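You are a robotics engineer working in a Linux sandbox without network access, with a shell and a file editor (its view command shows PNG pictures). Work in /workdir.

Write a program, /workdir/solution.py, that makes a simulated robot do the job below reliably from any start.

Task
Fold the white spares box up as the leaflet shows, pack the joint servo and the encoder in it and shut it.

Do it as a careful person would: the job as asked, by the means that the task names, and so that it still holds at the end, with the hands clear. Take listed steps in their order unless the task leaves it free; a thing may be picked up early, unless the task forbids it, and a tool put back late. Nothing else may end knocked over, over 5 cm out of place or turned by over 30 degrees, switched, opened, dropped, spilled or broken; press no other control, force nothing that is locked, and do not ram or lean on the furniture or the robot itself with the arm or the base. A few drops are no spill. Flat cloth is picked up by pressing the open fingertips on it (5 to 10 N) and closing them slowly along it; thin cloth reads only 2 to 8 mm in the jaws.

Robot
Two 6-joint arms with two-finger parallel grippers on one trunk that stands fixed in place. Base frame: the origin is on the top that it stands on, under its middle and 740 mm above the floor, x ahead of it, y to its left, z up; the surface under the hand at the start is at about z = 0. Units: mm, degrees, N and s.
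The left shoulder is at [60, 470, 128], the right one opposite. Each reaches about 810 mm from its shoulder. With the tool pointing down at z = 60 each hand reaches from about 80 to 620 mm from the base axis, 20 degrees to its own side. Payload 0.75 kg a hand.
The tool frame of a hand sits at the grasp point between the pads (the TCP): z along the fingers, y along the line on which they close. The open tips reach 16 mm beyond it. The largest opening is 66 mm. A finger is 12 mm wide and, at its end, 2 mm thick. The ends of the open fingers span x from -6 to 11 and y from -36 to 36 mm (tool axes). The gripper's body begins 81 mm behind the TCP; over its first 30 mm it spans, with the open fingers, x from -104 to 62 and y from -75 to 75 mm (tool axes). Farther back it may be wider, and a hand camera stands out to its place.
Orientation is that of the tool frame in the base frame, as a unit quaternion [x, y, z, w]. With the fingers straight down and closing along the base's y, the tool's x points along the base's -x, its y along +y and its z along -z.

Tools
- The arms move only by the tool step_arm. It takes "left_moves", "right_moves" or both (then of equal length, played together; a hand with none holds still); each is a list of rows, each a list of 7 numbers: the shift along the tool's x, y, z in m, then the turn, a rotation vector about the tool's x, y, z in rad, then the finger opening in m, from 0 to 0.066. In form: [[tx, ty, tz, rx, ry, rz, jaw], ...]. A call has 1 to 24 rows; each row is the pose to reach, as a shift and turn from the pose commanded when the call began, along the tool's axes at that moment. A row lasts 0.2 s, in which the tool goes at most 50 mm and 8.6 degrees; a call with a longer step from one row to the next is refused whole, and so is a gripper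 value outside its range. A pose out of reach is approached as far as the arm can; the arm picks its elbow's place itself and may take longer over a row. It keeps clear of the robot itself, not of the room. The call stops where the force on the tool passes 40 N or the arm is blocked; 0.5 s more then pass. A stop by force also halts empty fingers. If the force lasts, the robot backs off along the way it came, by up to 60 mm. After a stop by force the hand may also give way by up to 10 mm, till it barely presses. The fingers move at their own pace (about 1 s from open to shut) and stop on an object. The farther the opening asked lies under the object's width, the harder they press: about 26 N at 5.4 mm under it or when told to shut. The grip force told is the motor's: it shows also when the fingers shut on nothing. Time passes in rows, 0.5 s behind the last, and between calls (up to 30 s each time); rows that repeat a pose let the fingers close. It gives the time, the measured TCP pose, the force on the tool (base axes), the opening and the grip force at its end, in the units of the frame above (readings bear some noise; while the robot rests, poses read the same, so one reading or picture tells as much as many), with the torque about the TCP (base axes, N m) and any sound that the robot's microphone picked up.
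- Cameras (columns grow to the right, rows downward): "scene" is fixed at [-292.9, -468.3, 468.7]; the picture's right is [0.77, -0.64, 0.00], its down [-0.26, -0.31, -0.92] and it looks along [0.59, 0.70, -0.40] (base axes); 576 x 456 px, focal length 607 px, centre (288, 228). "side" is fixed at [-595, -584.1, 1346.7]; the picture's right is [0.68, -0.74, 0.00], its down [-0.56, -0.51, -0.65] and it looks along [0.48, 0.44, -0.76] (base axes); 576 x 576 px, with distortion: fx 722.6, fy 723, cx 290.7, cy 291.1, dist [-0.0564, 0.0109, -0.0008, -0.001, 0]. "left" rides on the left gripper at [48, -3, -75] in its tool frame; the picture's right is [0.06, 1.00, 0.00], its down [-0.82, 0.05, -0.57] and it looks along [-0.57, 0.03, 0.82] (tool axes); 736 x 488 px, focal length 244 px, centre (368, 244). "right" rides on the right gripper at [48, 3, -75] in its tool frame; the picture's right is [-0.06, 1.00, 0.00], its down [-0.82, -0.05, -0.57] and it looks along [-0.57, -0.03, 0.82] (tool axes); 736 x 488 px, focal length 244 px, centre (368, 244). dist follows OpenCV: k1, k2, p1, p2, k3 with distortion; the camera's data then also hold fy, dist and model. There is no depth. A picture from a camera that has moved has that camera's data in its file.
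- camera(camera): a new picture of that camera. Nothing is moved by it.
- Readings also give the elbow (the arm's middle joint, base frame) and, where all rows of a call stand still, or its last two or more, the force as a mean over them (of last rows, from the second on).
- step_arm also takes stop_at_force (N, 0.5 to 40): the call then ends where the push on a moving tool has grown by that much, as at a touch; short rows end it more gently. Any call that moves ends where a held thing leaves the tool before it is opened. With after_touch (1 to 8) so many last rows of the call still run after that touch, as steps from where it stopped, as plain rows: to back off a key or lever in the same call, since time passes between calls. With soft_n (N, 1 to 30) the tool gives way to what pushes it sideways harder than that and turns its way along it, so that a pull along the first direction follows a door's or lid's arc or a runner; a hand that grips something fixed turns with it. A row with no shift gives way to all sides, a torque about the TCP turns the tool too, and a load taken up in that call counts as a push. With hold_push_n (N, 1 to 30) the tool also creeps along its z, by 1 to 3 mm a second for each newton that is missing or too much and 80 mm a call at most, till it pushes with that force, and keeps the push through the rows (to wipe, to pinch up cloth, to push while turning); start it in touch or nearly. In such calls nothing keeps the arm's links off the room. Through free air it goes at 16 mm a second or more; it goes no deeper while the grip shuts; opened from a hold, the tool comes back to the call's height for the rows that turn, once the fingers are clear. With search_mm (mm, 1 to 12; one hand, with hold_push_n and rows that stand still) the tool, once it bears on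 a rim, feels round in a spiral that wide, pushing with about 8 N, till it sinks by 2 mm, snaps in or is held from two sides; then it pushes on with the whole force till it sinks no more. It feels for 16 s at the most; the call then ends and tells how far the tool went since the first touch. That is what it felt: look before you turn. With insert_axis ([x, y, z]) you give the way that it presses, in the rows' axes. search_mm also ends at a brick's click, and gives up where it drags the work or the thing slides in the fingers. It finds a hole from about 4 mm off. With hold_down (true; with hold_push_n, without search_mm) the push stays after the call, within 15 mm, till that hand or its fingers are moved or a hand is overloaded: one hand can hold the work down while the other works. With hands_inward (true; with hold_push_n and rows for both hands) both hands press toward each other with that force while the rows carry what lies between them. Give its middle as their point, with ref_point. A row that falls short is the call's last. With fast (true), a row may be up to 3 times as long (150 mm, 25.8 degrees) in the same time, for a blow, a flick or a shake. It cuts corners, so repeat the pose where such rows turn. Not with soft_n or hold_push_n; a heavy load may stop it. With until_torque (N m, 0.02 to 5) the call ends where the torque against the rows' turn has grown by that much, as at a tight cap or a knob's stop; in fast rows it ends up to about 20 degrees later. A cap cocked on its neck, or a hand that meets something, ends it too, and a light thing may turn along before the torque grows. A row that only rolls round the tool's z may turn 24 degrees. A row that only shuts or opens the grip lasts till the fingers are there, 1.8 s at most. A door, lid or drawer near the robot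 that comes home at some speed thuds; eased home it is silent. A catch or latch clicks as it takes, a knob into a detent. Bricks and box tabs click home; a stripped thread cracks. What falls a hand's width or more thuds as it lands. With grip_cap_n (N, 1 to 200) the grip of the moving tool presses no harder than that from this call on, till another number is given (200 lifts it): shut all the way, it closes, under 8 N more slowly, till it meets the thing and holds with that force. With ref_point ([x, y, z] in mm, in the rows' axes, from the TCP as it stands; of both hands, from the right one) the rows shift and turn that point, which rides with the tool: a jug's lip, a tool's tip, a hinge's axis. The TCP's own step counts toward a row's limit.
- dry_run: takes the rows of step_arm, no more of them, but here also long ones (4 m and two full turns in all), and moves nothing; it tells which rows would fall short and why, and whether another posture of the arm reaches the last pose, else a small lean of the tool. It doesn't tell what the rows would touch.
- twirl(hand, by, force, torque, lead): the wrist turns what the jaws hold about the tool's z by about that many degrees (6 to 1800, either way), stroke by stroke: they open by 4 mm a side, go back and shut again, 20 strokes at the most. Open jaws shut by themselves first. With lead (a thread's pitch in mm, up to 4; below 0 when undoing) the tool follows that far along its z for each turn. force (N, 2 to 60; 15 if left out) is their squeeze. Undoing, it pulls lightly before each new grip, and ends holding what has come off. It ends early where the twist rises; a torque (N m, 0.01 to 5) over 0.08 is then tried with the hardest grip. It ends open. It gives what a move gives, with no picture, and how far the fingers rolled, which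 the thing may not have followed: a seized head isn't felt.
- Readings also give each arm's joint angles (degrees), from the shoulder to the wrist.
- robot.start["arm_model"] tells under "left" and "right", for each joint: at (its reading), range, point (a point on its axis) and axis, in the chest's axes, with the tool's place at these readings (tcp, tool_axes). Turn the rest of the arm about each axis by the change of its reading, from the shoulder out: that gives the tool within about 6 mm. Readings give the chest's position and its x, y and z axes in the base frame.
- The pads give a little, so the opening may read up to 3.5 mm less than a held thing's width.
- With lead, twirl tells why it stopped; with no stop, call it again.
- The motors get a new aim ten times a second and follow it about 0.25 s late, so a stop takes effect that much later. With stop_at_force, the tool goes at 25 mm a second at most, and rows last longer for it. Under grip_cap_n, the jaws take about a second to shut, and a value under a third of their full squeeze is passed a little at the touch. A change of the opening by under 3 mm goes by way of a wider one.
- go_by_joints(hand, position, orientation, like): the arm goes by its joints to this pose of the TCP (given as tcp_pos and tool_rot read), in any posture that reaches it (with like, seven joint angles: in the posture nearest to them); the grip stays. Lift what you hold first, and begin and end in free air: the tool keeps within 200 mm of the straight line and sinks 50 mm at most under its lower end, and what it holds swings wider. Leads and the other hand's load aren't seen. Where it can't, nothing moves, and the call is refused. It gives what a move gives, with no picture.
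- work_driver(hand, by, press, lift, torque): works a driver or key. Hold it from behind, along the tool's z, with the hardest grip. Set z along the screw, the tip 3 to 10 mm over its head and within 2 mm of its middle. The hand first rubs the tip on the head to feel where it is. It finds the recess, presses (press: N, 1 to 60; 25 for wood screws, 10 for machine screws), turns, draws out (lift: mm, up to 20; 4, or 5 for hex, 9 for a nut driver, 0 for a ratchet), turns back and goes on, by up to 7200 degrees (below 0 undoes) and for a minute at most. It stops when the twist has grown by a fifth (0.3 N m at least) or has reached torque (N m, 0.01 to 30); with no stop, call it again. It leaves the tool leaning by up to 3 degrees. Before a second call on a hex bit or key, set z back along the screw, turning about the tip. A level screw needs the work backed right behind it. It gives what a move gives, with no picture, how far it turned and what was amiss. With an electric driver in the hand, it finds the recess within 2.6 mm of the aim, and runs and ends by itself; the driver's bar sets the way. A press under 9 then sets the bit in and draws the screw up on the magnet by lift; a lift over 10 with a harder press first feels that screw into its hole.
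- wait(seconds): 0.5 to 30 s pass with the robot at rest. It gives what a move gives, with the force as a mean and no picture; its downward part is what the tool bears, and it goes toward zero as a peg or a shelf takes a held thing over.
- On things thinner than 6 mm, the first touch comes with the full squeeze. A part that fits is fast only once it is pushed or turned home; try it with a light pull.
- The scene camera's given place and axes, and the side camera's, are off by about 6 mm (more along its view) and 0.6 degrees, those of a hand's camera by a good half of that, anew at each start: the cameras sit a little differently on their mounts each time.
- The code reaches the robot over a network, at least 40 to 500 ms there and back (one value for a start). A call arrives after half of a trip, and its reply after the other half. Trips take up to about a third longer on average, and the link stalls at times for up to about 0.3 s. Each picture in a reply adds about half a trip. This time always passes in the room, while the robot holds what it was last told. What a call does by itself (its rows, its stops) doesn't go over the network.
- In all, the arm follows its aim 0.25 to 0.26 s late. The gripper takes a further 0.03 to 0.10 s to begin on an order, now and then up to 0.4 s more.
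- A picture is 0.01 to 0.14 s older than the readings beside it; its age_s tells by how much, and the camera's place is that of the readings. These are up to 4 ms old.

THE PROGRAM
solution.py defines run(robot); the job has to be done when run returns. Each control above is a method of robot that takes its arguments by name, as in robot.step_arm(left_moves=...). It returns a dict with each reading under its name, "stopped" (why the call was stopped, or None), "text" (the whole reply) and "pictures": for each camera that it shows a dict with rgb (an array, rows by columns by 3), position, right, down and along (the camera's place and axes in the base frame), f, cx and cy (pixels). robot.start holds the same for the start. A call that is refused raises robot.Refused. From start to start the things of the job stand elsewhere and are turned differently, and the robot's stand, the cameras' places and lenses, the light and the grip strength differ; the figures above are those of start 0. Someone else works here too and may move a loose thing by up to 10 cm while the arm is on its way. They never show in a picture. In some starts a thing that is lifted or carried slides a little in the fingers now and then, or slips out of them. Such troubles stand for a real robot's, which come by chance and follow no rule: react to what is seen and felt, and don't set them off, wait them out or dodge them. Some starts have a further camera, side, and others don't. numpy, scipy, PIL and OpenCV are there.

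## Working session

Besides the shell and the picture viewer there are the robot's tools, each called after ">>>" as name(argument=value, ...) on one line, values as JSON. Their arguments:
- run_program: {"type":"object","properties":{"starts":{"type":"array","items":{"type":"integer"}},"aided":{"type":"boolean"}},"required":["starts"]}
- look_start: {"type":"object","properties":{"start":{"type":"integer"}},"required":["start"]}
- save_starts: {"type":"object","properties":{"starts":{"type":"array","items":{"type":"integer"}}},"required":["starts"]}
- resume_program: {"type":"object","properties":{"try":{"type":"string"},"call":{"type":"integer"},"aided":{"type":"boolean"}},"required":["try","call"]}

Start 0 reads:
t: 0.0
left_tcp_pos: [338.9, 245.8, 230.7]
left_tool_rot: [0.0, 1.0, 0.002, -0.003]
left_wrist_force: [-0.6, 0.4, -0.6]
left_ft_torque: [-0.01, 0.0, 0.0]
left_grip_width: 65.8
left_gripper_force: 0.0
left_joint angles: [38.8, 0.0, 0.0, 89.6, 0.1, 90.9, 38.7]
left_elbow: [105.5, 431.9, 427.5]
right_tcp_pos: [346.3, -72.8, 205.4]
right_tool_rot: [-0.001, 1.0, -0.005, -0.004]
right_wrist_force: [1.0, 1.7, 0.5]
right_ft_torque: [-0.05, 0.05, 0.01]
right_grip_width: 65.8
right_gripper_force: 0.1
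right_joint angles: [54.2, 28.4, 0.0, 53.6, 0.1, 98.8, 54.1]
right_elbow: [171.3, -311.4, 366.2]
chest position: [0.1, 0.1, 127.8]
chest axes: [[1.0, 0.0, 0.0], [0.0, 1.0, 0.0], [0.0, 0.0, 1.0]]
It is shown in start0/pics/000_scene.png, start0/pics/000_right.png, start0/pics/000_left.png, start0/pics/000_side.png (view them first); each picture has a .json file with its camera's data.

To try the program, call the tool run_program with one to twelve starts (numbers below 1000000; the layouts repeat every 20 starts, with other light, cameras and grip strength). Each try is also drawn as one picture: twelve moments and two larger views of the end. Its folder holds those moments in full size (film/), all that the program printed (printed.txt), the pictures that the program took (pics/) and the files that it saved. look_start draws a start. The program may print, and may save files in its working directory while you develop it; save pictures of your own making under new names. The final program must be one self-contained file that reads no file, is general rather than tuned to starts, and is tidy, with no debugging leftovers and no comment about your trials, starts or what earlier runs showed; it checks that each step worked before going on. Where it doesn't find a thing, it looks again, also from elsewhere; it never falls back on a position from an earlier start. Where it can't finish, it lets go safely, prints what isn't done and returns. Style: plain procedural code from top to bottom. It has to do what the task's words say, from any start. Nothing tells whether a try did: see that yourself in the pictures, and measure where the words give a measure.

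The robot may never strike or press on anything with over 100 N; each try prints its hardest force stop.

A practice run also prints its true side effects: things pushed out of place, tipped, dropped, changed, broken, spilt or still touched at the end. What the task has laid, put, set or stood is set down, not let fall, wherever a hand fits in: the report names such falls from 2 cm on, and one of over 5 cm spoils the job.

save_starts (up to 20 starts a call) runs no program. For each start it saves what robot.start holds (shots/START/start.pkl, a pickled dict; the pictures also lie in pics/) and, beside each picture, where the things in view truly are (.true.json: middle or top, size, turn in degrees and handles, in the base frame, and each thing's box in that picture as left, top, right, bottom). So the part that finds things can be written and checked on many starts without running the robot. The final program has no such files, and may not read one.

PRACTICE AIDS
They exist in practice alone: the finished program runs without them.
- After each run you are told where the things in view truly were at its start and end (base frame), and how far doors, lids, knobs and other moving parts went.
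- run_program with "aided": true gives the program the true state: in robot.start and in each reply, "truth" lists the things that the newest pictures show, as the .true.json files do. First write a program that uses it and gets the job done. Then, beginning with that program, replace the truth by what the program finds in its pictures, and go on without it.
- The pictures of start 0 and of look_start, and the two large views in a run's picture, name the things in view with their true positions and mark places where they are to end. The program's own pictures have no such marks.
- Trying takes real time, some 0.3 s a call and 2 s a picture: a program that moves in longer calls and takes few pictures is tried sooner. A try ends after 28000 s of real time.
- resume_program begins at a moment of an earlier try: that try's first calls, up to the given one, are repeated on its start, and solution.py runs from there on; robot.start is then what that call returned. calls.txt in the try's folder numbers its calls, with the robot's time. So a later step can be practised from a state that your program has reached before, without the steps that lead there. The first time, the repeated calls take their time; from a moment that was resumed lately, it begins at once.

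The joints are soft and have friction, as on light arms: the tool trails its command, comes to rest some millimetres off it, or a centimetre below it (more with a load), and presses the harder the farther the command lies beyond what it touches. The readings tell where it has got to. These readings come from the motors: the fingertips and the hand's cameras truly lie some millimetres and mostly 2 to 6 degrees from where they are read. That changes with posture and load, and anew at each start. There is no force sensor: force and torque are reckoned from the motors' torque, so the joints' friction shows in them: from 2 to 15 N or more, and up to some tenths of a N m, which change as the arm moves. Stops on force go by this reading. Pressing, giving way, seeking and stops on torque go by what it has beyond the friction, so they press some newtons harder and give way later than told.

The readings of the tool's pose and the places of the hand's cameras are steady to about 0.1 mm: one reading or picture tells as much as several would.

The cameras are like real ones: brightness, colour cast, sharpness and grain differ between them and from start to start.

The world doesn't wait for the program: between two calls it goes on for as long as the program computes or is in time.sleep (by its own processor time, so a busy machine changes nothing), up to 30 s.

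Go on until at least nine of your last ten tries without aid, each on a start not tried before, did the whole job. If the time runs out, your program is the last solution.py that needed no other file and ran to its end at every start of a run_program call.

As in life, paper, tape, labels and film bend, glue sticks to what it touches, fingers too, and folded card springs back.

```bash
cd /workdir; ls -laR . | head -50; nproc; free -g; python3 -c "import sys, numpy, scipy, cv2, PIL; print(sys.version, numpy.__version__, scipy.__version__, cv2.__version__, PIL.__version__)"; for f in start0/pics/*.json; do echo $f; cat $f; echo; done
```

```text
.:
total 16
drwxr-xr-x  4 agent agent 4096 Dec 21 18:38 .
drwxr-xr-x 22 root  root  4096 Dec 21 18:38 ..
drwxr-xr-x  2 agent agent 4096 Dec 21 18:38 pics
drwxr-xr-x  3 agent agent 4096 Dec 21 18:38 start0

./pics:
total 8
drwxr-xr-x 2 agent agent 4096 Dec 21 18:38 .
drwxr-xr-x 4 agent agent 4096 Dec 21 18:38 ..

./start0:
total 12
drwxr-xr-x 3 agent agent 4096 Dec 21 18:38 .
drwxr-xr-x 4 agent agent 4096 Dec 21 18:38 ..
drwxr-xr-x 2 agent agent 4096 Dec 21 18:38 pics

./start0/pics:
total 1696
drwxr-xr-x 2 agent agent   4096 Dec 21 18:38 .
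drwxr-xr-x 3 agent agent   4096 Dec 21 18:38 ..
-rw-r--r-- 1 agent agent    195 Jan  1  1970 000_left.json
-rw-r--r-- 1 agent agent 426092 Jan  1  1970 000_left.png
-rw-r--r-- 1 agent agent    195 Jan  1  1970 000_right.json
-rw-r--r-- 1 agent agent 435725 Jan  1  1970 000_right.png
-rw-r--r-- 1 agent agent    194 Jan  1  1970 000_scene.json
-rw-r--r-- 1 agent agent 386372 Jan  1  1970 000_scene.png
-rw-r--r-- 1 agent agent    277 Jan  1  1970 000_side.json
-rw-r--r-- 1 agent agent 453260 Jan  1  1970 000_side.png
2
               total        used        free      shared  buff/cache   available
Mem:               3           0           3           0           0           3
Swap:              0           0           0
3.13.15 (main, Aug  5 2026, 12:25:43) [GCC 15.3.0] 2.3.5 1.16.1 4.12.0 12.3.0
start0/pics/000_left.json
{"position": [290.2, 242.5, 305.8], "right": [-0.0593, 0.9982, 0.0031], "down": [0.8201, 0.0469, 0.5702], "along": [0.5691, 0.0364, -0.8214], "f": 244.2, "cx": 368.0, "cy": 244.0, "age_s": 0.034}
start0/pics/000_right.json
{"position": [297.7, -69.0, 280.4], "right": [0.0585, 0.9982, -0.012], "down": [0.8222, -0.0414, 0.5677], "along": [0.5662, -0.0431, -0.8232], "f": 244.2, "cx": 368.0, "cy": 244.0, "age_s": 0.03}
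start0/pics/000_scene.json
{"position": [-292.9, -468.3, 468.7], "right": [0.7659, -0.643, 0.0], "down": [-0.2578, -0.3071, -0.9161], "along": [0.589, 0.7016, -0.401], "f": 607.4, "cx": 288.0, "cy": 228.0, "age_s": 0.055}
start0/pics/000_side.json
{"position": [-595.0, -584.1, 1346.7], "right": [0.6777, -0.7353, 0.0], "down": [-0.5567, -0.5131, -0.6533], "along": [0.4804, 0.4427, -0.7571], "f": 722.6, "cx": 290.7, "cy": 291.1, "fy": 723.0, "dist": [-0.0564, 0.0109, -0.0008, -0.001, 0], "model": "radial", "age_s": 0.028}
```

View /workdir/start0/pics/000_scene.png

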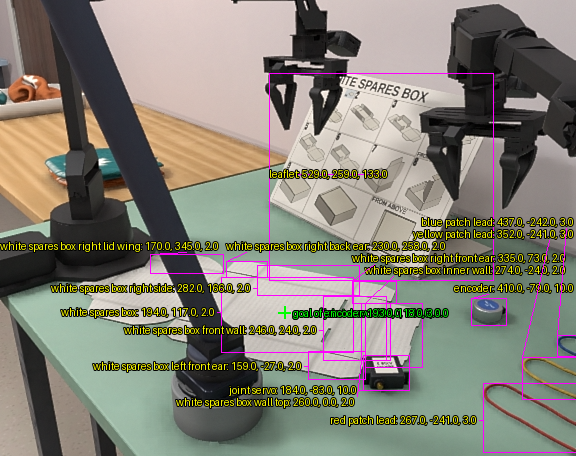

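View /workdir/start0/pics/000_right.png

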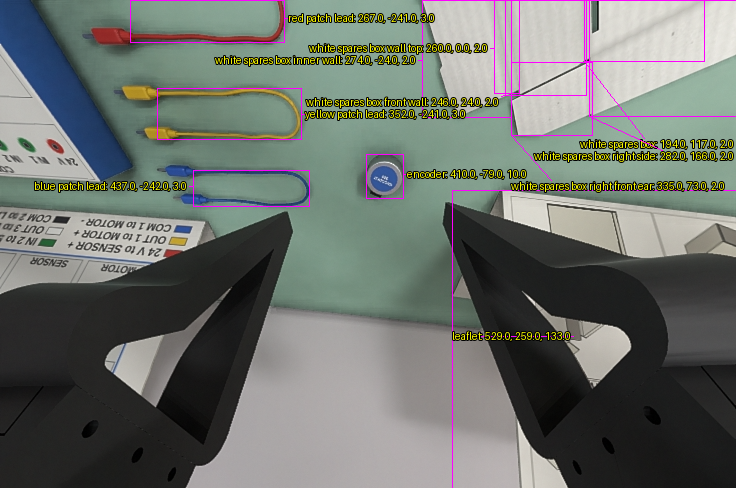

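View /workdir/start0/pics/000_left.png

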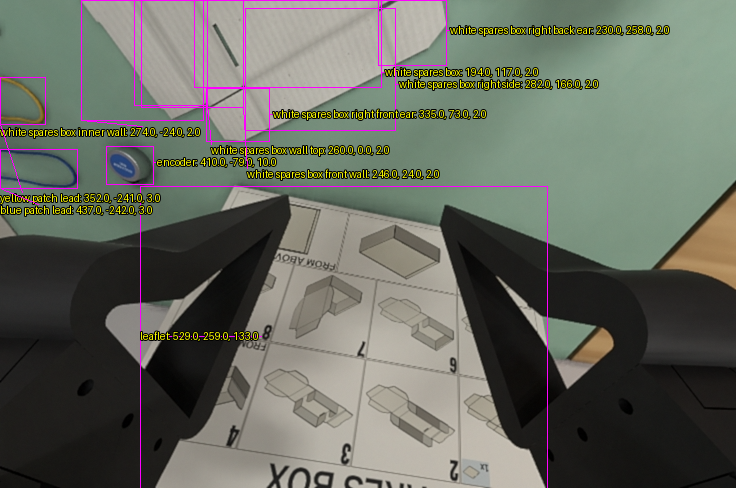

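View /workdir/start0/pics/000_side.png

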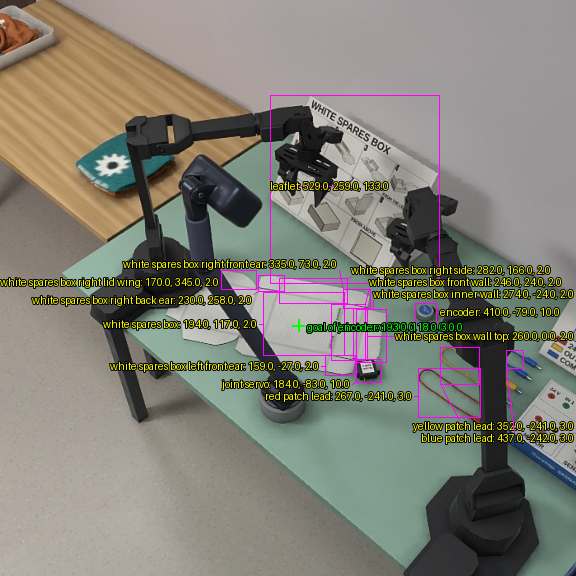

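>>> save_starts(starts=[0,1,2,3,4,5,6,7,8,9,10,11,12,13,14,15,16,17,18,19])

```text
shots/0: start.pkl, pics/000_scene.true.json, pics/000_right.true.json, pics/000_left.true.json, pics/000_side.true.json
shots/1: start.pkl, pics/000_scene.true.json, pics/000_right.true.json, pics/000_left.true.json, pics/000_side.true.json
shots/2: start.pkl, pics/000_scene.true.json, pics/000_right.true.json, pics/000_left.true.json, pics/000_side.true.json
shots/3: start.pkl, pics/000_scene.true.json, pics/000_right.true.json, pics/000_left.true.json, pics/000_side.true.json
shots/4: start.pkl, pics/000_scene.true.json, pics/000_right.true.json, pics/000_left.true.json, pics/000_side.true.json
shots/5: start.pkl, pics/000_scene.true.json, pics/000_right.true.json, pics/000_left.true.json, pics/000_side.true.json
shots/6: start.pkl, pics/000_scene.true.json, pics/000_right.true.json, pics/000_left.true.json, pics/000_side.true.json
shots/7: start.pkl, pics/000_scene.true.json, pics/000_right.true.json, pics/000_left.true.json, pics/000_side.true.json
shots/8: start.pkl, pics/000_scene.true.json, pics/000_right.true.json, pics/000_left.true.json, pics/000_side.true.json
shots/9: start.pkl, pics/000_scene.true.json, pics/000_right.true.json, pics/000_left.true.json, pics/000_side.true.json
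shots/10: start.pkl, pics/000_scene.true.json, pics/000_right.true.json, pics/000_left.true.json, pics/000_side.true.json
shots/11: start.pkl, pics/000_scene.true.json, pics/000_right.true.json, pics/000_left.true.json, pics/000_side.true.json
shots/12: start.pkl, pics/000_scene.true.json, pics/000_right.true.json, pics/000_left.true.json, pics/000_side.true.json
shots/13: start.pkl, pics/000_scene.true.json, pics/000_right.true.json, pics/000_left.true.json, pics/000_side.true.json
shots/14: start.pkl, pics/000_scene.true.json, pics/000_right.true.json, pics/000_left.true.json, pics/000_side.true.json
shots/15: start.pkl, pics/000_scene.true.json, pics/000_right.true.json, pics/000_left.true.json, pics/000_side.true.json
shots/16: start.pkl, pics/000_scene.true.json, pics/000_right.true.json, pics/000_left.true.json, pics/000_side.true.json
shots/17: start.pkl, pics/000_scene.true.json, pics/000_right.true.json, pics/000_left.true.json, pics/000_side.true.json
shots/18: start.pkl, pics/000_scene.true.json, pics/000_right.true.json, pics/000_left.true.json, pics/000_side.true.json
shots/19: start.pkl, pics/000_scene.true.json, pics/000_right.true.json, pics/000_left.true.json, pics/000_side.true.json
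```

```bash
cd /workdir; ls shots/0/pics; cat shots/0/pics/000_side.true.json; echo; python3 -c "
import pickle,pprint
d=pickle.load(open('shots/0/start.pkl','rb'))
for k,v in d.items():
    if k=='pictures':
        for c,p in v.items():
            print(c,{kk:(vv if kk!='rgb' else vv.shape) for kk,vv in p.items()})
    else:
        print(k); pprint.pprint(v,width=200)
"
```

```text
000_left.json
000_left.png
000_left.true.json
000_right.json
000_right.png
000_right.true.json
000_scene.json
000_scene.png
000_scene.true.json
000_side.json
000_side.png
000_side.true.json
{"time_s": 0.0, "things": [{"name": "white spares box", "centre": [194.0, 117.0, 2.0], "size": [153.0, 163.0, 3.0], "yaw": 29.0, "tilt": 0, "foot_top_z": [0.0, 3.0], "box": [263, 292, 344, 355]}, {"name": "joint servo", "centre": [184.0, -83.0, 10.0], "size": [54.0, 50.0, 20.0], "yaw": 142.0, "tilt": 0, "foot_top_z": [0.0, 20.0], "box": [356, 359, 381, 382]}, {"name": "white spares box inside", "top": [193.0, 118.0, 3.0], "size": [126.0, 126.0], "yaw": 29.0}, {"name": "encoder", "centre": [410.0, -79.0, 10.0], "size": [42.0, 48.0, 20.0], "yaw": -112.0, "tilt": 0, "foot_top_z": [0.0, 20.0], "box": [415, 303, 436, 322]}, {"name": "white spares box inner wall", "centre": [274.0, -24.0, 2.0], "handles": [[281.0, -38.0, 2.0]], "moves": "turns", "axis": [-0.87, -0.49, 0.0], "pivot": [262.0, -3.0, 2.0], "now": 0.0, "shut_open": [90.0, 0.0], "box": [356, 309, 386, 362]}, {"name": "white spares box wall top", "centre": [260.0, 0.0, 2.0], "moves": "turns", "axis": [-0.87, -0.49, 0.0], "pivot": [258.0, 3.0, 2.0], "now": -0.0, "shut_open": [90.0, 0.0], "box": [353, 308, 367, 359]}, {"name": "leaflet", "centre": [529.0, 259.0, 133.0], "size": [420.0, 193.0, 265.0], "yaw": -94.0, "tilt": 0, "foot_top_z": [0.0, 265.0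], "box": [270, 95, 439, 283]}, {"name": "white spares box front wall", "centre": [246.0, 24.0, 2.0], "moves": "turns", "axis": [-0.87, -0.49, 0.0], "pivot": [234.0, 46.0, 2.0], "now": -0.0, "shut_open": [90.0, 0.0], "box": [331, 304, 365, 360]}, {"name": "white spares box right side", "centre": [282.0, 166.0, 2.0], "moves": "turns", "axis": [0.49, -0.87, 0.0], "pivot": [261.0, 154.0, 2.0], "now": -0.0, "shut_open": [90.0, 0.0], "box": [279, 278, 347, 303]}, {"name": "white spares box right front ear", "centre": [335.0, 73.0, 2.0], "handles": [[342.0, 51.0, 2.0]], "moves": "turns", "axis": [-0.87, -0.49, 0.0], "pivot": [321.0, 98.0, 2.0], "now": -0.0, "shut_open": [90.0, 0.0], "box": [343, 289, 370, 308]}, {"name": "white spares box right back ear", "centre": [230.0, 258.0, 2.0], "handles": [[216.0, 275.0, 2.0]], "moves": "turns", "axis": [0.87, 0.49, 0.0], "pivot": [245.0, 235.0, 2.0], "now": 0.0, "shut_open": [90.0, 0.0], "box": [258, 275, 284, 291]}, {"name": "yellow patch lead", "centre": [352.0, -241.0, 3.0], "corners": [[337.0, -177.0, 2.0], [332.0, -318.0, 6.0], [372.0, -318.0, 6.0], [366.0, -177.0, 2.0]], "top_z": 6.0, "box": [440, 347, 479, 384]}, {"name": "red patch lead", "centre": [267.0, -241.0, 3.0], "corners": [[253.0, -178.0, 2.0], [247.0, -318.0, 6.0], [287.0, -318.0, 6.0], [283.0, -176.0, 2.0]], "top_z": 6.0, "box": [418, 368, 480, 417]}, {"name": "blue patch lead", "centre": [437.0, -242.0, 3.0], "corners": [[419.0, -181.0, 2.0], [417.0, -318.0, 6.0], [457.0, -318.0, 6.0], [449.0, -181.0, 2.0]], "top_z": 6.0, "box": [506, 350, 523, 368]}, {"name": "white spares box left front ear", "centre": [159.0, -27.0, 2.0], "handles": [[179.0, -42.0, 2.0]], "moves": "turns", "axis": [-0.87, -0.49, 0.0], "pivot": [144.0, -1.0, 2.0], "now": -0.0, "shut_open": [90.0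, 0.0], "box": [325, 355, 355, 375]}, {"name": "white spares box right lid wing", "centre": [170.0, 345.0, 2.0], "handles": [[177.0, 361.0, 2.0]], "moves": "turns", "axis": [0.49, -0.87, 0.0], "pivot": [155.0, 333.0, 2.0], "now": 0.0, "shut_open": [90.0, 0.0], "box": [221, 270, 256, 289]}]}
stopped
None
text
('t: 0.0\n'
 'left_tcp_pos: [338.9, 245.8, 230.7]\n'
 'left_tool_rot: [0.0, 1.0, 0.002, -0.003]\n'
 'left_wrist_force: [-0.6, 0.4, -0.6]\n'
 'left_ft_torque: [-0.01, 0.0, 0.0]\n'
 'left_grip_width: 65.8\n'
 'left_gripper_force: 0.0\n'
 'left_joint angles: [38.8, 0.0, 0.0, 89.6, 0.1, 90.9, 38.7]\n'
 'left_elbow: [105.5, 431.9, 427.5]\n'
 'right_tcp_pos: [346.3, -72.8, 205.4]\n'
 'right_tool_rot: [-0.001, 1.0, -0.005, -0.004]\n'
 'right_wrist_force: [1.0, 1.7, 0.5]\n'
 'right_ft_torque: [-0.05, 0.05, 0.01]\n'
 'right_grip_width: 65.8\n'
 'right_gripper_force: 0.1\n'
 'right_joint angles: [54.2, 28.4, 0.0, 53.6, 0.1, 98.8, 54.1]\n'
 'right_elbow: [171.3, -311.4, 366.2]\n'
 'chest position: [0.1, 0.1, 127.8]\n'
 'chest axes: [[1.0, 0.0, 0.0], [0.0, 1.0, 0.0], [0.0, 0.0, 1.0]]')
t
0.0
left_tcp_pos
[338.9, 245.8, 230.7]
left_tool_rot
[0.0, 1.0, 0.002, -0.003]
left_wrist_force
[-0.6, 0.4, -0.6]
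left_ft_torque
[-0.01, 0.0, 0.0]
left_grip_width
65.8
left_gripper_force
0.0
left_joint angles
[38.8, 0.0, 0.0, 89.6, 0.1, 90.9, 38.7]
left_elbow
[105.5, 431.9, 427.5]
right_tcp_pos
[346.3, -72.8, 205.4]
right_tool_rot
[-0.001, 1.0, -0.005, -0.004]
right_wrist_force
[1.0, 1.7, 0.5]
right_ft_torque
[-0.05, 0.05, 0.01]
right_grip_width
65.8
right_gripper_force
0.1
right_joint angles
[54.2, 28.4, 0.0, 53.6, 0.1, 98.8, 54.1]
right_elbow
[171.3, -311.4, 366.2]
chest position
[0.1, 0.1, 127.8]
chest axes
[[1.0, 0.0, 0.0], [0.0, 1.0, 0.0], [0.0, 0.0, 1.0]]
scene {'position': array([-292.9, -468.3,  468.7]), 'right': array([ 0.7659, -0.643 ,  0.    ]), 'down': array([-0.2578, -0.3071, -0.9161]), 'along': array([ 0.589 ,  0.7016, -0.401 ]), 'f': 607.4, 'cx': 288.0, 'cy': 228.0, 'age_s': 0.055, 'rgb': (456, 576, 3)}
right {'position': array([297.7, -69. , 280.4]), 'right': array([ 0.0585,  0.9982, -0.012 ]), 'down': array([ 0.8222, -0.0414,  0.5677]), 'along': array([ 0.5662, -0.0431, -0.8232]), 'f': 244.2, 'cx': 368.0, 'cy': 244.0, 'age_s': 0.03, 'rgb': (488, 736, 3)}
left {'position': array([290.2, 242.5, 305.8]), 'right': array([-0.0593,  0.9982,  0.0031]), 'down': array([0.8201, 0.0469, 0.5702]), 'along': array([ 0.5691,  0.0364, -0.8214]), 'f': 244.2, 'cx': 368.0, 'cy': 244.0, 'age_s': 0.034, 'rgb': (488, 736, 3)}
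side {'position': array([-595. , -584.1, 1346.7]), 'right': array([ 0.6777, -0.7353,  0.    ]), 'down': array([-0.5567, -0.5131, -0.6533]), 'along': array([ 0.4804,  0.4427, -0.7571]), 'f': 722.6, 'cx': 290.7, 'cy': 291.1, 'fy': 723.0, 'dist': array([-0.0564,  0.0109, -0.0008, -0.001 ,  0.    ]), 'model': 'radial', 'age_s': 0.028, 'rgb': (576, 576, 3)}
arm_model
{'left': {'at': [38.78, -0.04, 0.0, 89.58, 0.06, 90.9, 38.7],
          'axis': [[0.0, 0.0, -1.0], [0.6263, 0.7796, 0.0], [0.0, 0.0, 0.0], [0.6263, 0.7796, 0.0], [-0.7796, 0.6263, -0.0081], [0.6263, 0.7796, -0.001], [0.0066, -0.004, 1.0]],
          'point': [[60.0, 470.0, -48.0], [60.0, 470.0, 0.0], [60.0, 470.0, 0.0], [106.3, 432.8, 300.1], [262.2, 307.6, 301.7], [340.1, 245.0, 302.5], [339.4, 245.4, 197.8]],
          'range': [[-175.0, 175.0], [-104.0, 70.0], [0.0, 0.0], [2.0, 178.0], [-175.0, 175.0], [-105.0, 126.0], [-175.0, 175.0]],
          'slides': [False, False, False, False, False, False, False],
          'tcp': [338.9, 245.8, 102.8],
          'tool_axes': [[-1.0, 0.0005, 0.0058], [0.0005, 1.0, 0.004], [-0.0058, 0.004, -1.0]]},
 'right': {'at': [54.17, 28.41, 0.0, 53.62, 0.13, 98.77, 54.06],
           'axis': [[0.0, 0.0, 1.0], [-0.8108, 0.5853, 0.0], [0.0, 0.0, 0.0], [-0.8108, 0.5853, 0.0], [0.5797, 0.803, 0.1386], [-0.811, 0.5851, 0.0022], [-0.0099, -0.01, -0.9999]],
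           'point': [[60.0, -470.0, -48.0], [60.0, -470.0, 0.0], [60.0, -470.0, 0.0], [174.2, -311.8, 235.6], [290.1, -151.2, 263.3], [348.1, -70.9, 277.1], [347.1, -72.0, 172.4]],
           'range': [[-175.0, 175.0], [-104.0, 70.0], [0.0, 0.0], [2.0, 178.0], [-175.0, 175.0], [-105.0, 126.0], [-175.0, 175.0]],
           'slides': [False, False, False, False, False, False, False],
           'tcp': [346.2, -72.9, 77.4],
           'tool_axes': [[-1.0, -0.0014, 0.0091], [-0.0015, 0.9999, -0.01], [-0.0091, -0.01, -0.9999]]}}
```

```bash
cd /workdir; mkdir -p tmp; cat > tmp/mont.py <<'E'
import sys,cv2,numpy as np
def mont(files,cols,out,scale=1.0,labels=None):
    ims=[cv2.imread(f) if isinstance(f,str) else f for f in files]
    ims=[cv2.resize(i,None,fx=scale,fy=scale,interpolation=cv2.INTER_AREA if scale<1 else cv2.INTER_CUBIC) for i in ims]
    h=max(i.shape[0] for i in ims);w=max(i.shape[1] for i in ims)
    rows=(len(ims)+cols-1)//cols
    M=np.zeros((rows*h,cols*w,3),np.uint8)
    for k,i in enumerate(ims):
        r,c=divmod(k,cols)
        M[r*h:r*h+i.shape[0],c*w:c*w+i.shape[1]]=i
        t=labels[k] if labels else (files[k].split('/')[-1] if isinstance(files[k],str) else str(k))
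        cv2.putText(M,str(t),(c*w+3,r*h+14),0,0.5,(0,0,255),1)
    cv2.imwrite(out,M)
if __name__=='__main__':
    mont(sys.argv[4:],int(sys.argv[2]),sys.argv[1],float(sys.argv[3]))
E
python3 -c "
import sys;sys.path.insert(0,'tmp')
from mont import *
mont([f'shots/{i}/pics/000_scene.png' for i in range(20)],5,'tmp/m1.png',0.68,list(range(20)))
mont([f'shots/{i}/pics/000_side.png' for i in range(20)],5,'tmp/m2.png',0.68,list(range(20)))
"
```

```text
(no output)
```

View /workdir/tmp/m1.png

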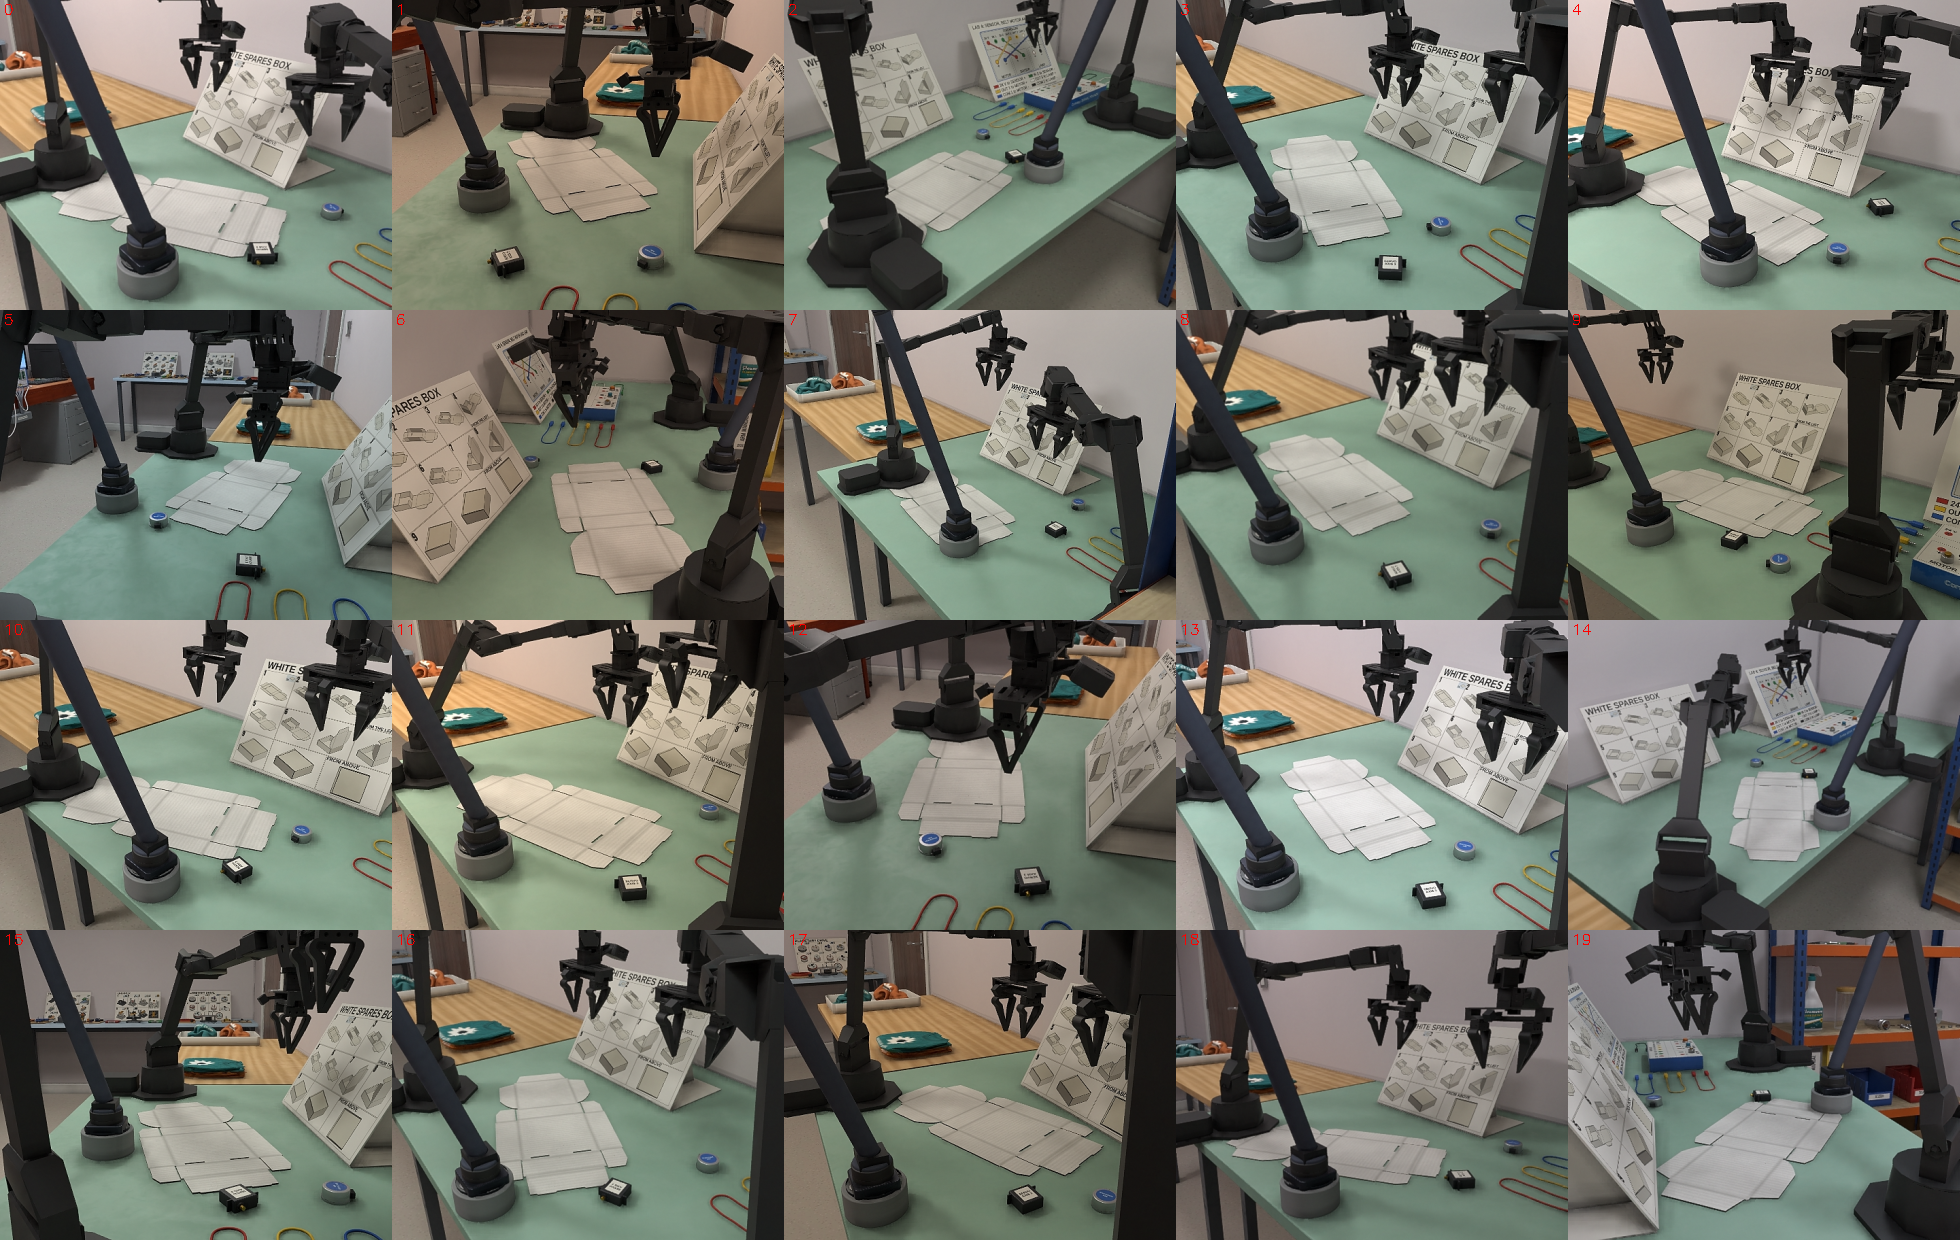

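View /workdir/tmp/m2.png

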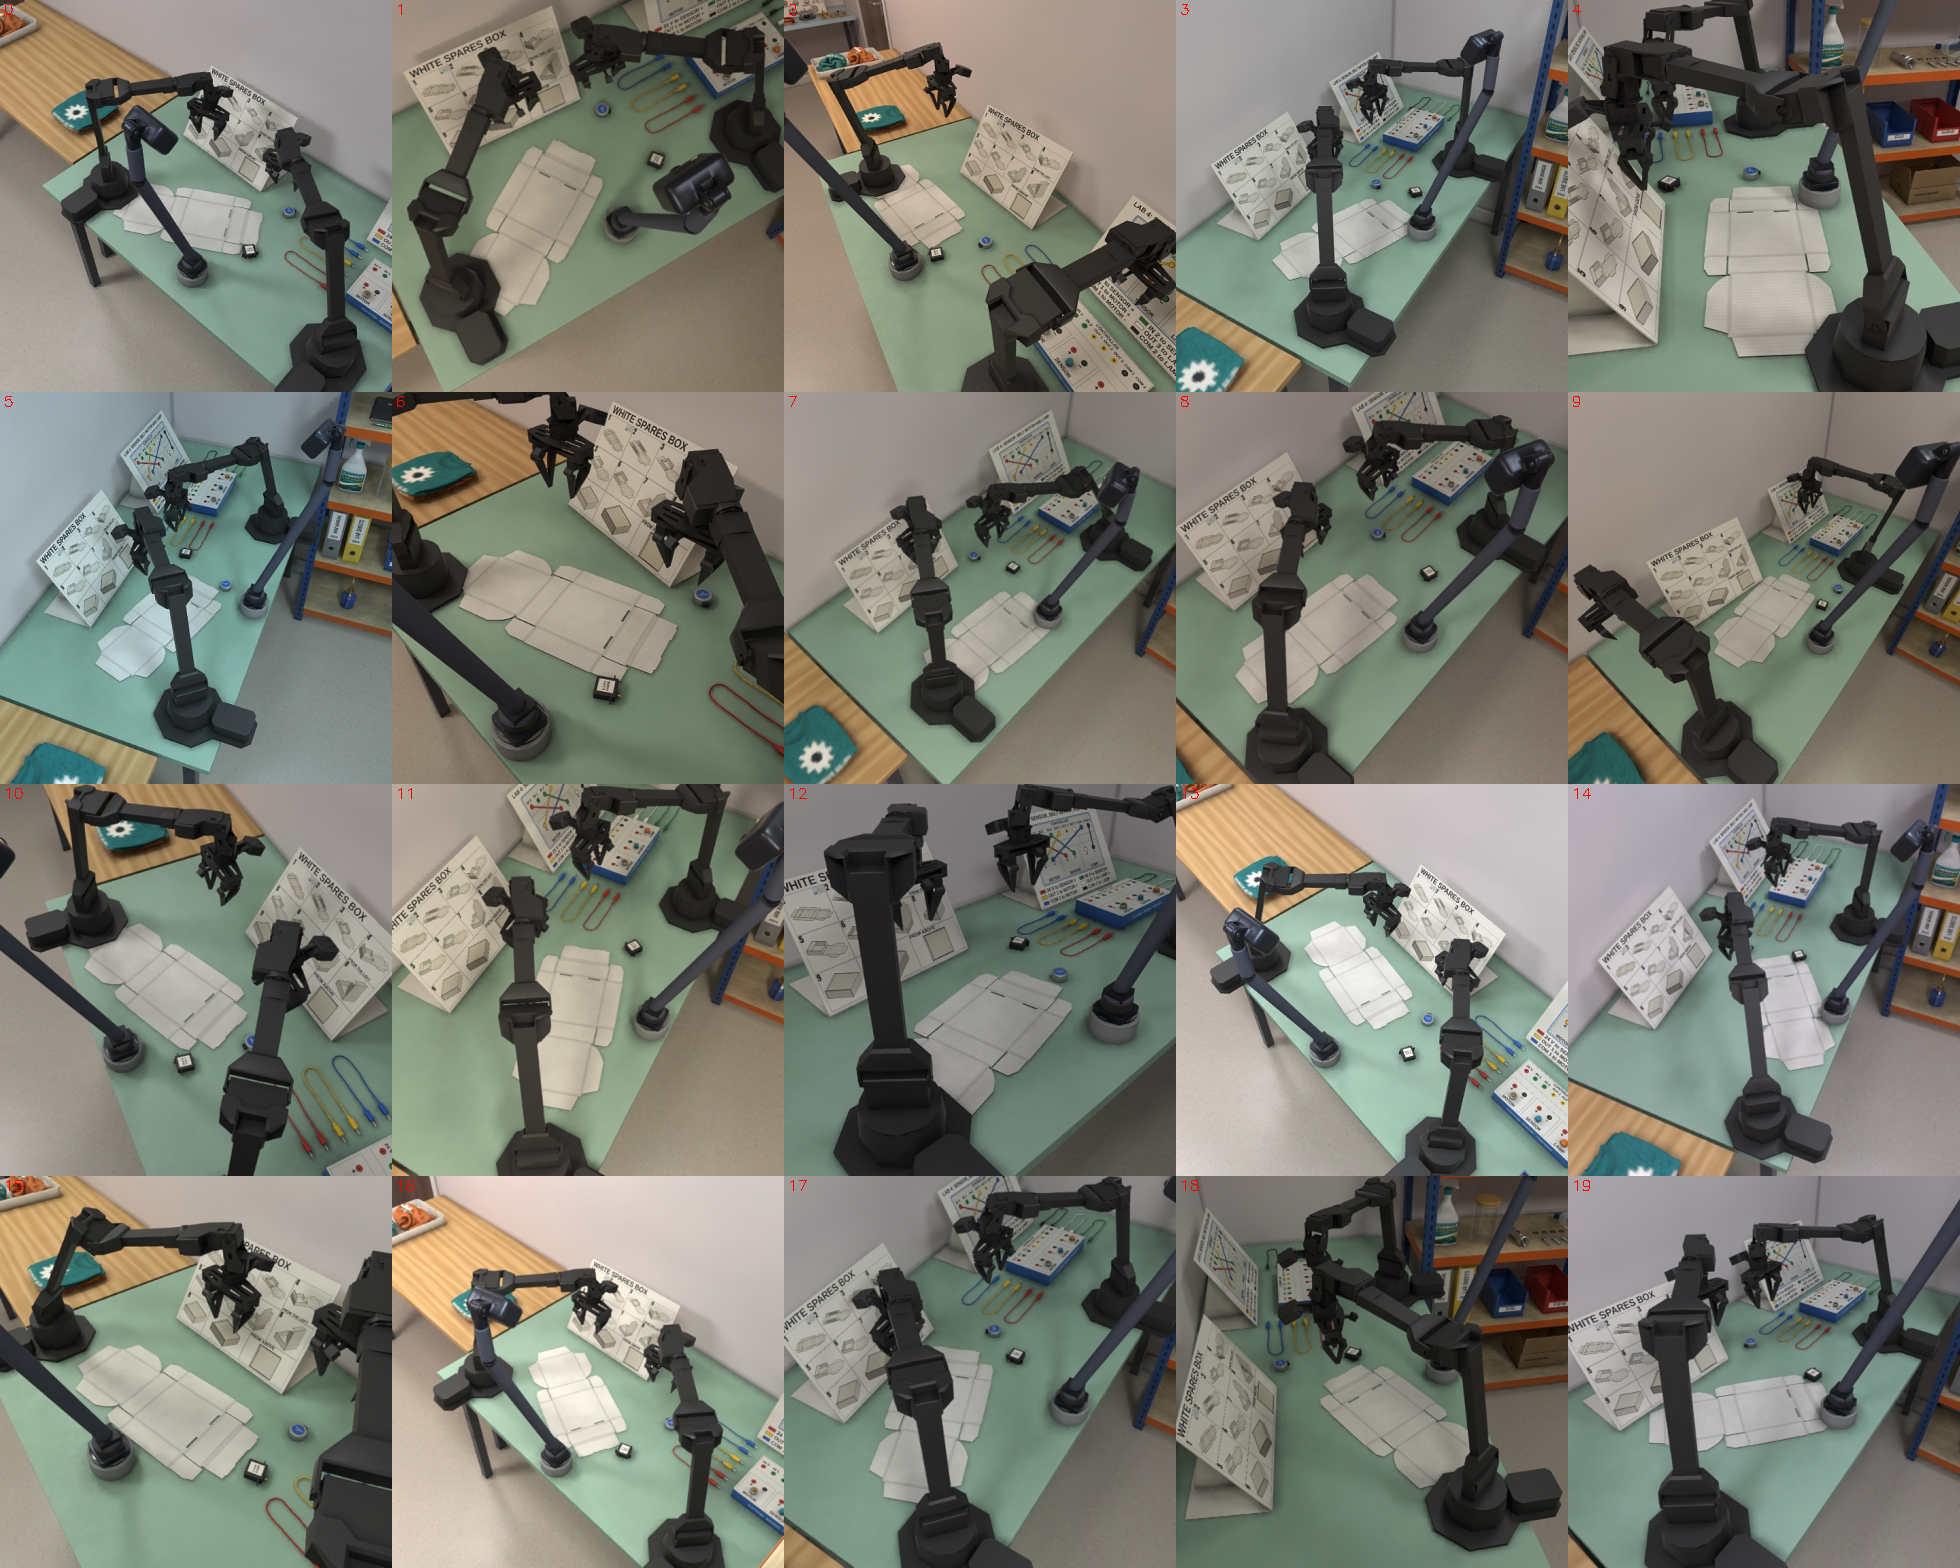

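```bash
cd /workdir; cat > tmp/truths.py <<'E'
import json,pickle,numpy as np
def load(i):
    T={}
    for c in ['scene','side','left','right']:
        try:
            for t in json.load(open(f'shots/{i}/pics/000_{c}.true.json'))['things']: T[t['name']]=t
        except FileNotFoundError: pass
    return T
if __name__=='__main__':
  names=set()
  for i in range(20):
    T=load(i);names|=set(T)
    d=pickle.load(open(f'shots/{i}/start.pkl','rb'))
    s=''
    for n in ['white spares box','joint servo','encoder','leaflet']:
        if n in T: s+=f"{n[-7:]} {T[n]['centre']} {T[n].get('yaw')} | "
    print(i,s,T['white spares box']['size'],d['left_tcp_pos'],d['right_tcp_pos'],list(d['pictures']))
  print(sorted(names))
  # hinge geometry in the box frame
  G={}
  for i in range(20):
    T=load(i);b=T['white spares box inside'];a=np.radians(b['yaw']);R=np.array([[np.cos(a),np.sin(a),0],[-np.sin(a),np.cos(a),0],[0,0,1]])
    o=np.array(b['top'])*[1,1,0]
    for n,t in T.items():
        if 'pivot' in t:
            G.setdefault(n,[]).append(np.r_[R@(np.array(t['centre'])-o),R@(np.array(t['pivot'])-o),R@np.array(t['axis']),R@(np.array(t['handles'][0])-o) if 'handles' in t else [0,0,0],t['shut_open']])
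  np.set_printoptions(precision=1,suppress=True,linewidth=200)
  for n,v in sorted(G.items()): print(n[17:].ljust(18),len(v),np.mean(v,0),np.std(v,0).max())
E
python3 tmp/truths.py
```

```text
0 res box [194.0, 117.0, 2.0] 29.0 | t servo [184.0, -83.0, 10.0] 142.0 | encoder [410.0, -79.0, 10.0] -112.0 | leaflet [529.0, 259.0, 133.0] -94.0 |  [153.0, 163.0, 3.0] [338.9, 245.8, 230.7] [346.3, -72.8, 205.4] ['scene', 'right', 'left', 'side']
1 res box [168.0, 152.0, 2.0] 33.0 | t servo [115.0, -192.0, 10.0] 126.0 | encoder [334.0, -138.0, 10.0] 148.0 | leaflet [508.0, 107.0, 133.0] -92.0 |  [153.0, 163.0, 3.0] [332.0, 124.6, 257.7] [330.3, -126.4, 206.3] ['scene', 'right', 'left', 'side']
2 res box [135.0, 224.0, 2.0] 9.0 | t servo [98.0, -5.0, 10.0] 73.0 | encoder [264.0, -44.0, 10.0] 87.0 | leaflet [499.0, 148.0, 133.0] -81.0 |  [153.0, 163.0, 3.0] [314.7, 334.5, 313.5] [395.7, -469.8, 204.6] ['scene', 'right', 'left', 'side']
3 res box [189.0, 95.0, 2.0] -21.0 | t servo [121.0, -183.0, 10.0] -42.0 | encoder [273.0, -154.0, 10.0] 55.0 | leaflet [563.0, 121.0, 133.0] -87.0 |  [153.0, 163.0, 3.0] [346.4, 74.0, 205.2] [337.5, -247.5, 248.0] ['scene', 'right', 'left', 'side']
4 res box [156.0, 104.0, 2.0] -10.0 | t servo [348.0, -130.0, 10.0] 48.0 | encoder [139.0, -138.0, 10.0] 114.0 | leaflet [472.0, 151.0, 133.0] -93.0 |  [153.0, 163.0, 3.0] [385.7, 163.4, 206.2] [340.8, -97.2, 205.2] ['scene', 'right', 'left', 'side']
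5 res box [265.0, 118.0, 2.0] -17.0 | t servo [335.0, -181.0, 10.0] -85.0 | encoder [128.0, -68.0, 10.0] -166.0 | leaflet [594.0, 72.0, 133.0] -91.0 |  [153.0, 163.0, 3.0] [336.7, 109.0, 205.8] [332.8, -120.6, 206.6] ['scene', 'right', 'left', 'side']
6 res box [269.0, 125.0, 2.0] 18.0 | t servo [169.0, -41.0, 11.0] -146.0 | encoder [491.0, -20.0, 10.0] 148.0 |  [153.0, 163.0, 3.0] [329.1, 258.3, 247.8] [350.8, -47.0, 204.9] ['scene', 'right', 'left', 'side']
7 res box [90.0, 154.0, 2.0] -4.0 | t servo [249.0, -96.0, 10.0] -87.0 | encoder [396.0, -39.0, 10.0] 108.0 | leaflet [501.0, 251.0, 133.0] -88.0 |  [153.0, 163.0, 3.0] [315.2, 275.9, 323.5] [289.2, -14.9, 205.0] ['scene', 'right', 'left', 'side']
8 res box [222.0, 110.0, 2.0] -7.0 | t servo [114.0, -203.0, 10.0] 72.0 | encoder [347.0, -229.0, 10.0] 128.0 | leaflet [580.0, 80.0, 133.0] -89.0 |  [153.0, 163.0, 3.0] [347.9, 66.8, 205.3] [304.6, -180.7, 269.7] ['scene', 'right', 'left', 'side']
9 res box [249.0, -55.0, 2.0] 5.0 | t servo [93.0, -165.0, 10.0] -79.0 | encoder [81.0, -291.0, 10.0] 38.0 |  [153.0, 163.0, 3.0] [396.5, 470.7, 247.2] [352.2, -428.6, 251.8] ['scene', 'right', 'left', 'side']
10 res box [199.0, 118.0, 2.0] 25.0 | t servo [125.0, -86.0, 10.0] 80.0 | encoder [305.0, -106.0, 10.0] 90.0 | leaflet [575.0, 34.0, 133.0] -85.0 |  [153.0, 163.0, 3.0] [358.8, 215.5, 228.1] [324.1, -142.2, 252.7] ['scene', 'right', 'left', 'side']
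11 res box [225.0, 24.0, 2.0] 18.0 | t servo [158.0, -214.0, 10.0] -31.0 | encoder [461.0, -129.0, 10.0] -26.0 | leaflet [607.0, 26.0, 133.0] -90.0 |  [153.0, 163.0, 3.0] [351.2, 46.4, 204.0] [293.6, -198.6, 287.5] ['scene', 'right', 'left', 'side']
12 res box [190.0, 153.0, 2.0] 14.0 | t servo [383.0, -117.0, 10.0] -155.0 | encoder [203.0, -73.0, 10.0] -133.0 | leaflet [538.0, 217.0, 133.0] -86.0 |  [153.0, 163.0, 3.0] [345.8, 236.2, 207.6] [345.2, -78.6, 205.2] ['scene', 'right', 'left', 'side']
13 res box [282.0, 136.0, 2.0] -9.0 | t servo [205.0, -173.0, 10.0] -24.0 | encoder [345.0, -124.0, 10.0] -59.0 | leaflet [589.0, 56.0, 133.0] -93.0 |  [153.0, 163.0, 3.0] [383.9, 167.0, 206.0] [381.7, -170.4, 207.1] ['scene', 'right', 'left', 'side']
14 res box [201.0, -20.0, 2.0] 35.0 | t servo [212.0, -210.0, 10.0] 42.0 | encoder [411.0, -173.0, 10.0] 141.0 | leaflet [624.0, 97.0, 133.0] -89.0 |  [153.0, 163.0, 3.0] [351.7, 42.5, 204.1] [324.6, -264.0, 294.3] ['scene', 'right', 'left', 'side']
15 res box [191.0, 21.0, 2.0] 14.0 | t servo [238.0, -209.0, 10.0] -150.0 | encoder [386.0, -186.0, 10.0] -92.0 | leaflet [511.0, 142.0, 133.0] -84.0 |  [153.0, 163.0, 3.0] [350.2, 56.1, 204.3] [321.0, -268.9, 297.7] ['scene', 'right', 'left', 'side']
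16 res box [206.0, 109.0, 2.0] -23.0 | t servo [182.0, -121.0, 10.0] 112.0 | encoder [379.0, -153.0, 10.0] -26.0 | leaflet [565.0, 251.0, 133.0] -88.0 |  [153.0, 163.0, 3.0] [358.7, 216.4, 230.2] [330.1, -129.8, 233.8] ['scene', 'right', 'left', 'side']
17 res box [317.0, 139.0, 2.0] 22.0 | t servo [217.0, -92.0, 10.0] 4.0 | encoder [330.0, -153.0, 10.0] -61.0 | leaflet [578.0, 149.0, 133.0] -87.0 |  [153.0, 163.0, 3.0] [365.0, 204.7, 206.9] [324.8, -140.7, 238.9] ['scene', 'right', 'left', 'side']
18 res box [201.0, 115.0, 2.0] 30.0 | t servo [246.0, -125.0, 10.0] 55.0 | encoder [469.0, -108.0, 10.0] 116.0 |  [153.0, 163.0, 3.0] [324.4, 143.3, 241.5] [322.3, -146.1, 227.8] ['scene', 'right', 'left', 'side']
19 res box [176.0, 86.0, 2.0] -39.0 | t servo [149.0, -111.0, 10.0] -98.0 | encoder [417.0, -134.0, 10.0] -10.0 | leaflet [522.0, 184.0, 133.0] -91.0 |  [153.0, 163.0, 3.0] [329.3, 131.4, 238.4] [337.0, -108.0, 206.2] ['scene', 'right', 'left', 'side']
['blue banana plug', 'blue patch lead', 'encoder', 'joint servo', 'leaflet', 'red banana plug', 'red patch lead', 'signal trainer', 'white spares box', 'white spares box back wall', 'white spares box front wall', 'white spares box inner wall', 'white spares box inside', 'white spares box left back ear', 'white spares box left front ear', 'white spares box left lid wing', 'white spares box left side', 'white spares box lid', 'white spares box lid flap', 'white spares box right back ear', 'white spares box right front ear', 'white spares box right lid wing', 'white spares box right side', 'white spares box wall top', 'wiring chart', 'yellow banana plug', 'yellow patch lead']
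back wall          14 [  0.2 104.7   2.   -0.   80.1   2.    1.   -0.    0.    0.    0.    0.   90.    0. ] 0.624341871715043
front wall         15 [   0.  -107.9    2.     0.3  -83.1    2.    -1.    -0.     0.     0.     0.     0.    90.     0. ] 0.6914888488522657
inner wall         16 [   0.3 -163.3    2.     0.1 -139.1    2.    -1.     0.     0.     0.2 -179.3    2.    90.     0. ] 0.972152937244315
left back ear      3 [-100.5  104.2    2.  -101.5   76.8    2.     1.    -0.     0.   -90.6  125.2    2.    90.     0. ] 0.6332344536723901
left front ear     6 [-101.  -108.9    2.  -101.6  -79.6    2.    -1.     0.     0.   -91.  -131.8    2.    90.     0. ] 0.8998917933741971
left lid wing      1 [ -88.7  209.     2.   -70.1  206.     2.     0.     1.     0.  -103.2  220.2    2.    90.     0. ] 0.0
left side          5 [-101.1   -1.6    2.   -76.2   -1.5    2.     0.     1.     0.     0.     0.     0.    90.     0. ] 0.837533719214012
lid                6 [  0.6 205.6   2.    0.3 128.8   2.    1.   -0.    0.    0.    0.    0.   90.    0. ] 0.9855781623323563
lid flap           2 [  1.3 301.6   2.    1.4 281.7   2.    1.   -0.    0.    1.2 314.5   2.   90.    0. ] 0.9156493258007479
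right back ear     18 [101.  104.2   2.  101.8  76.6   2.    1.   -0.    0.   96.9 125.2   2.   90.    0. ] 0.771502072981284
right front ear    18 [ 101.2 -109.     2.   101.8  -79.7    2.    -1.     0.     0.    96.9 -131.7    2.    90.     0. ] 0.7924027259622327
right lid wing     17 [ 91.1 208.9   2.   72.1 205.7   2.   -0.   -1.    0.  105.2 220.1   2.   90.    0. ] 1.1662261772528089
right side         19 [101.2  -1.5   2.   76.7  -1.7   2.   -0.   -1.    0.    0.    0.    0.   90.    0. ] 0.6654081731455246
wall top           13 [   0.5 -135.7    2.     0.3 -132.1    2.    -1.    -0.     0.     0.     0.     0.    90.     0. ] 0.8827122445049156
```

```bash
cd /workdir; cat > solution.py <<'E'
import numpy as np, os, pickle, time
from scipy.spatial.transform import Rotation as Rot
DOWN=np.array([[-1.,0,0],[0,1,0],[0,0,-1]])
def rot(ax,deg):
    return Rot.from_rotvec(np.radians(deg)*np.array(ax,float)).as_matrix()
def run(robot):
    print(os.getcwd(), os.listdir('.'), os.path.exists('/workdir/tmp'))
    s=robot.start
    cmd={h:[np.array(s[h+'_tcp_pos']),Rot.from_quat(s[h+'_tool_rot']).as_matrix()] for h in('left','right')}
    def move(h,p,R,jaw=66,**kw):
        p0,R0=cmd[h]
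        d=R0.T@(np.array(p)-p0); rv=Rot.from_matrix(R0.T@R).as_rotvec()
        n=max(1,int(np.ceil(max(np.linalg.norm(d)/30,np.degrees(np.linalg.norm(rv))/7))))
        rows=[list(d*k/n/1000)+list(rv*k/n)+[jaw/1000] for k in range(1,n+1)]
        r=robot.step_arm(**{h+'_moves':rows},**kw)
        cmd[h]=[np.array(p,float),R]
        print(h,p,'->',r[h+'_tcp_pos'],np.degrees(Rot.from_matrix(R.T@Rot.from_quat(r[h+'_tool_rot']).as_matrix()).as_rotvec()).round(1),r['stopped'],list(r['pictures']))
        return r
    r=move('left',[380,259,220],rot([0,1,0],-55)@DOWN)
    print(r['text'])
    r=robot.camera(camera='left'); print(r['text']); print(r.keys())
    for y in (360,259,160):
        for x,z in ((480,235),(435,150)):
            move('left',[x,y,z],rot([0,1,0],-50)@DOWN)
            robot.camera(camera='left')
    move('left',[340,245,230],DOWN)
    move('right',[340,-200,230],DOWN)
    for p in ([200,200,200],[200,100,200],[160,300,150],[240,50,120]):
        move('left',p,rot([0,1,0],15)@DOWN)
        robot.camera(camera='left')
E
```

```text
(no output)
```

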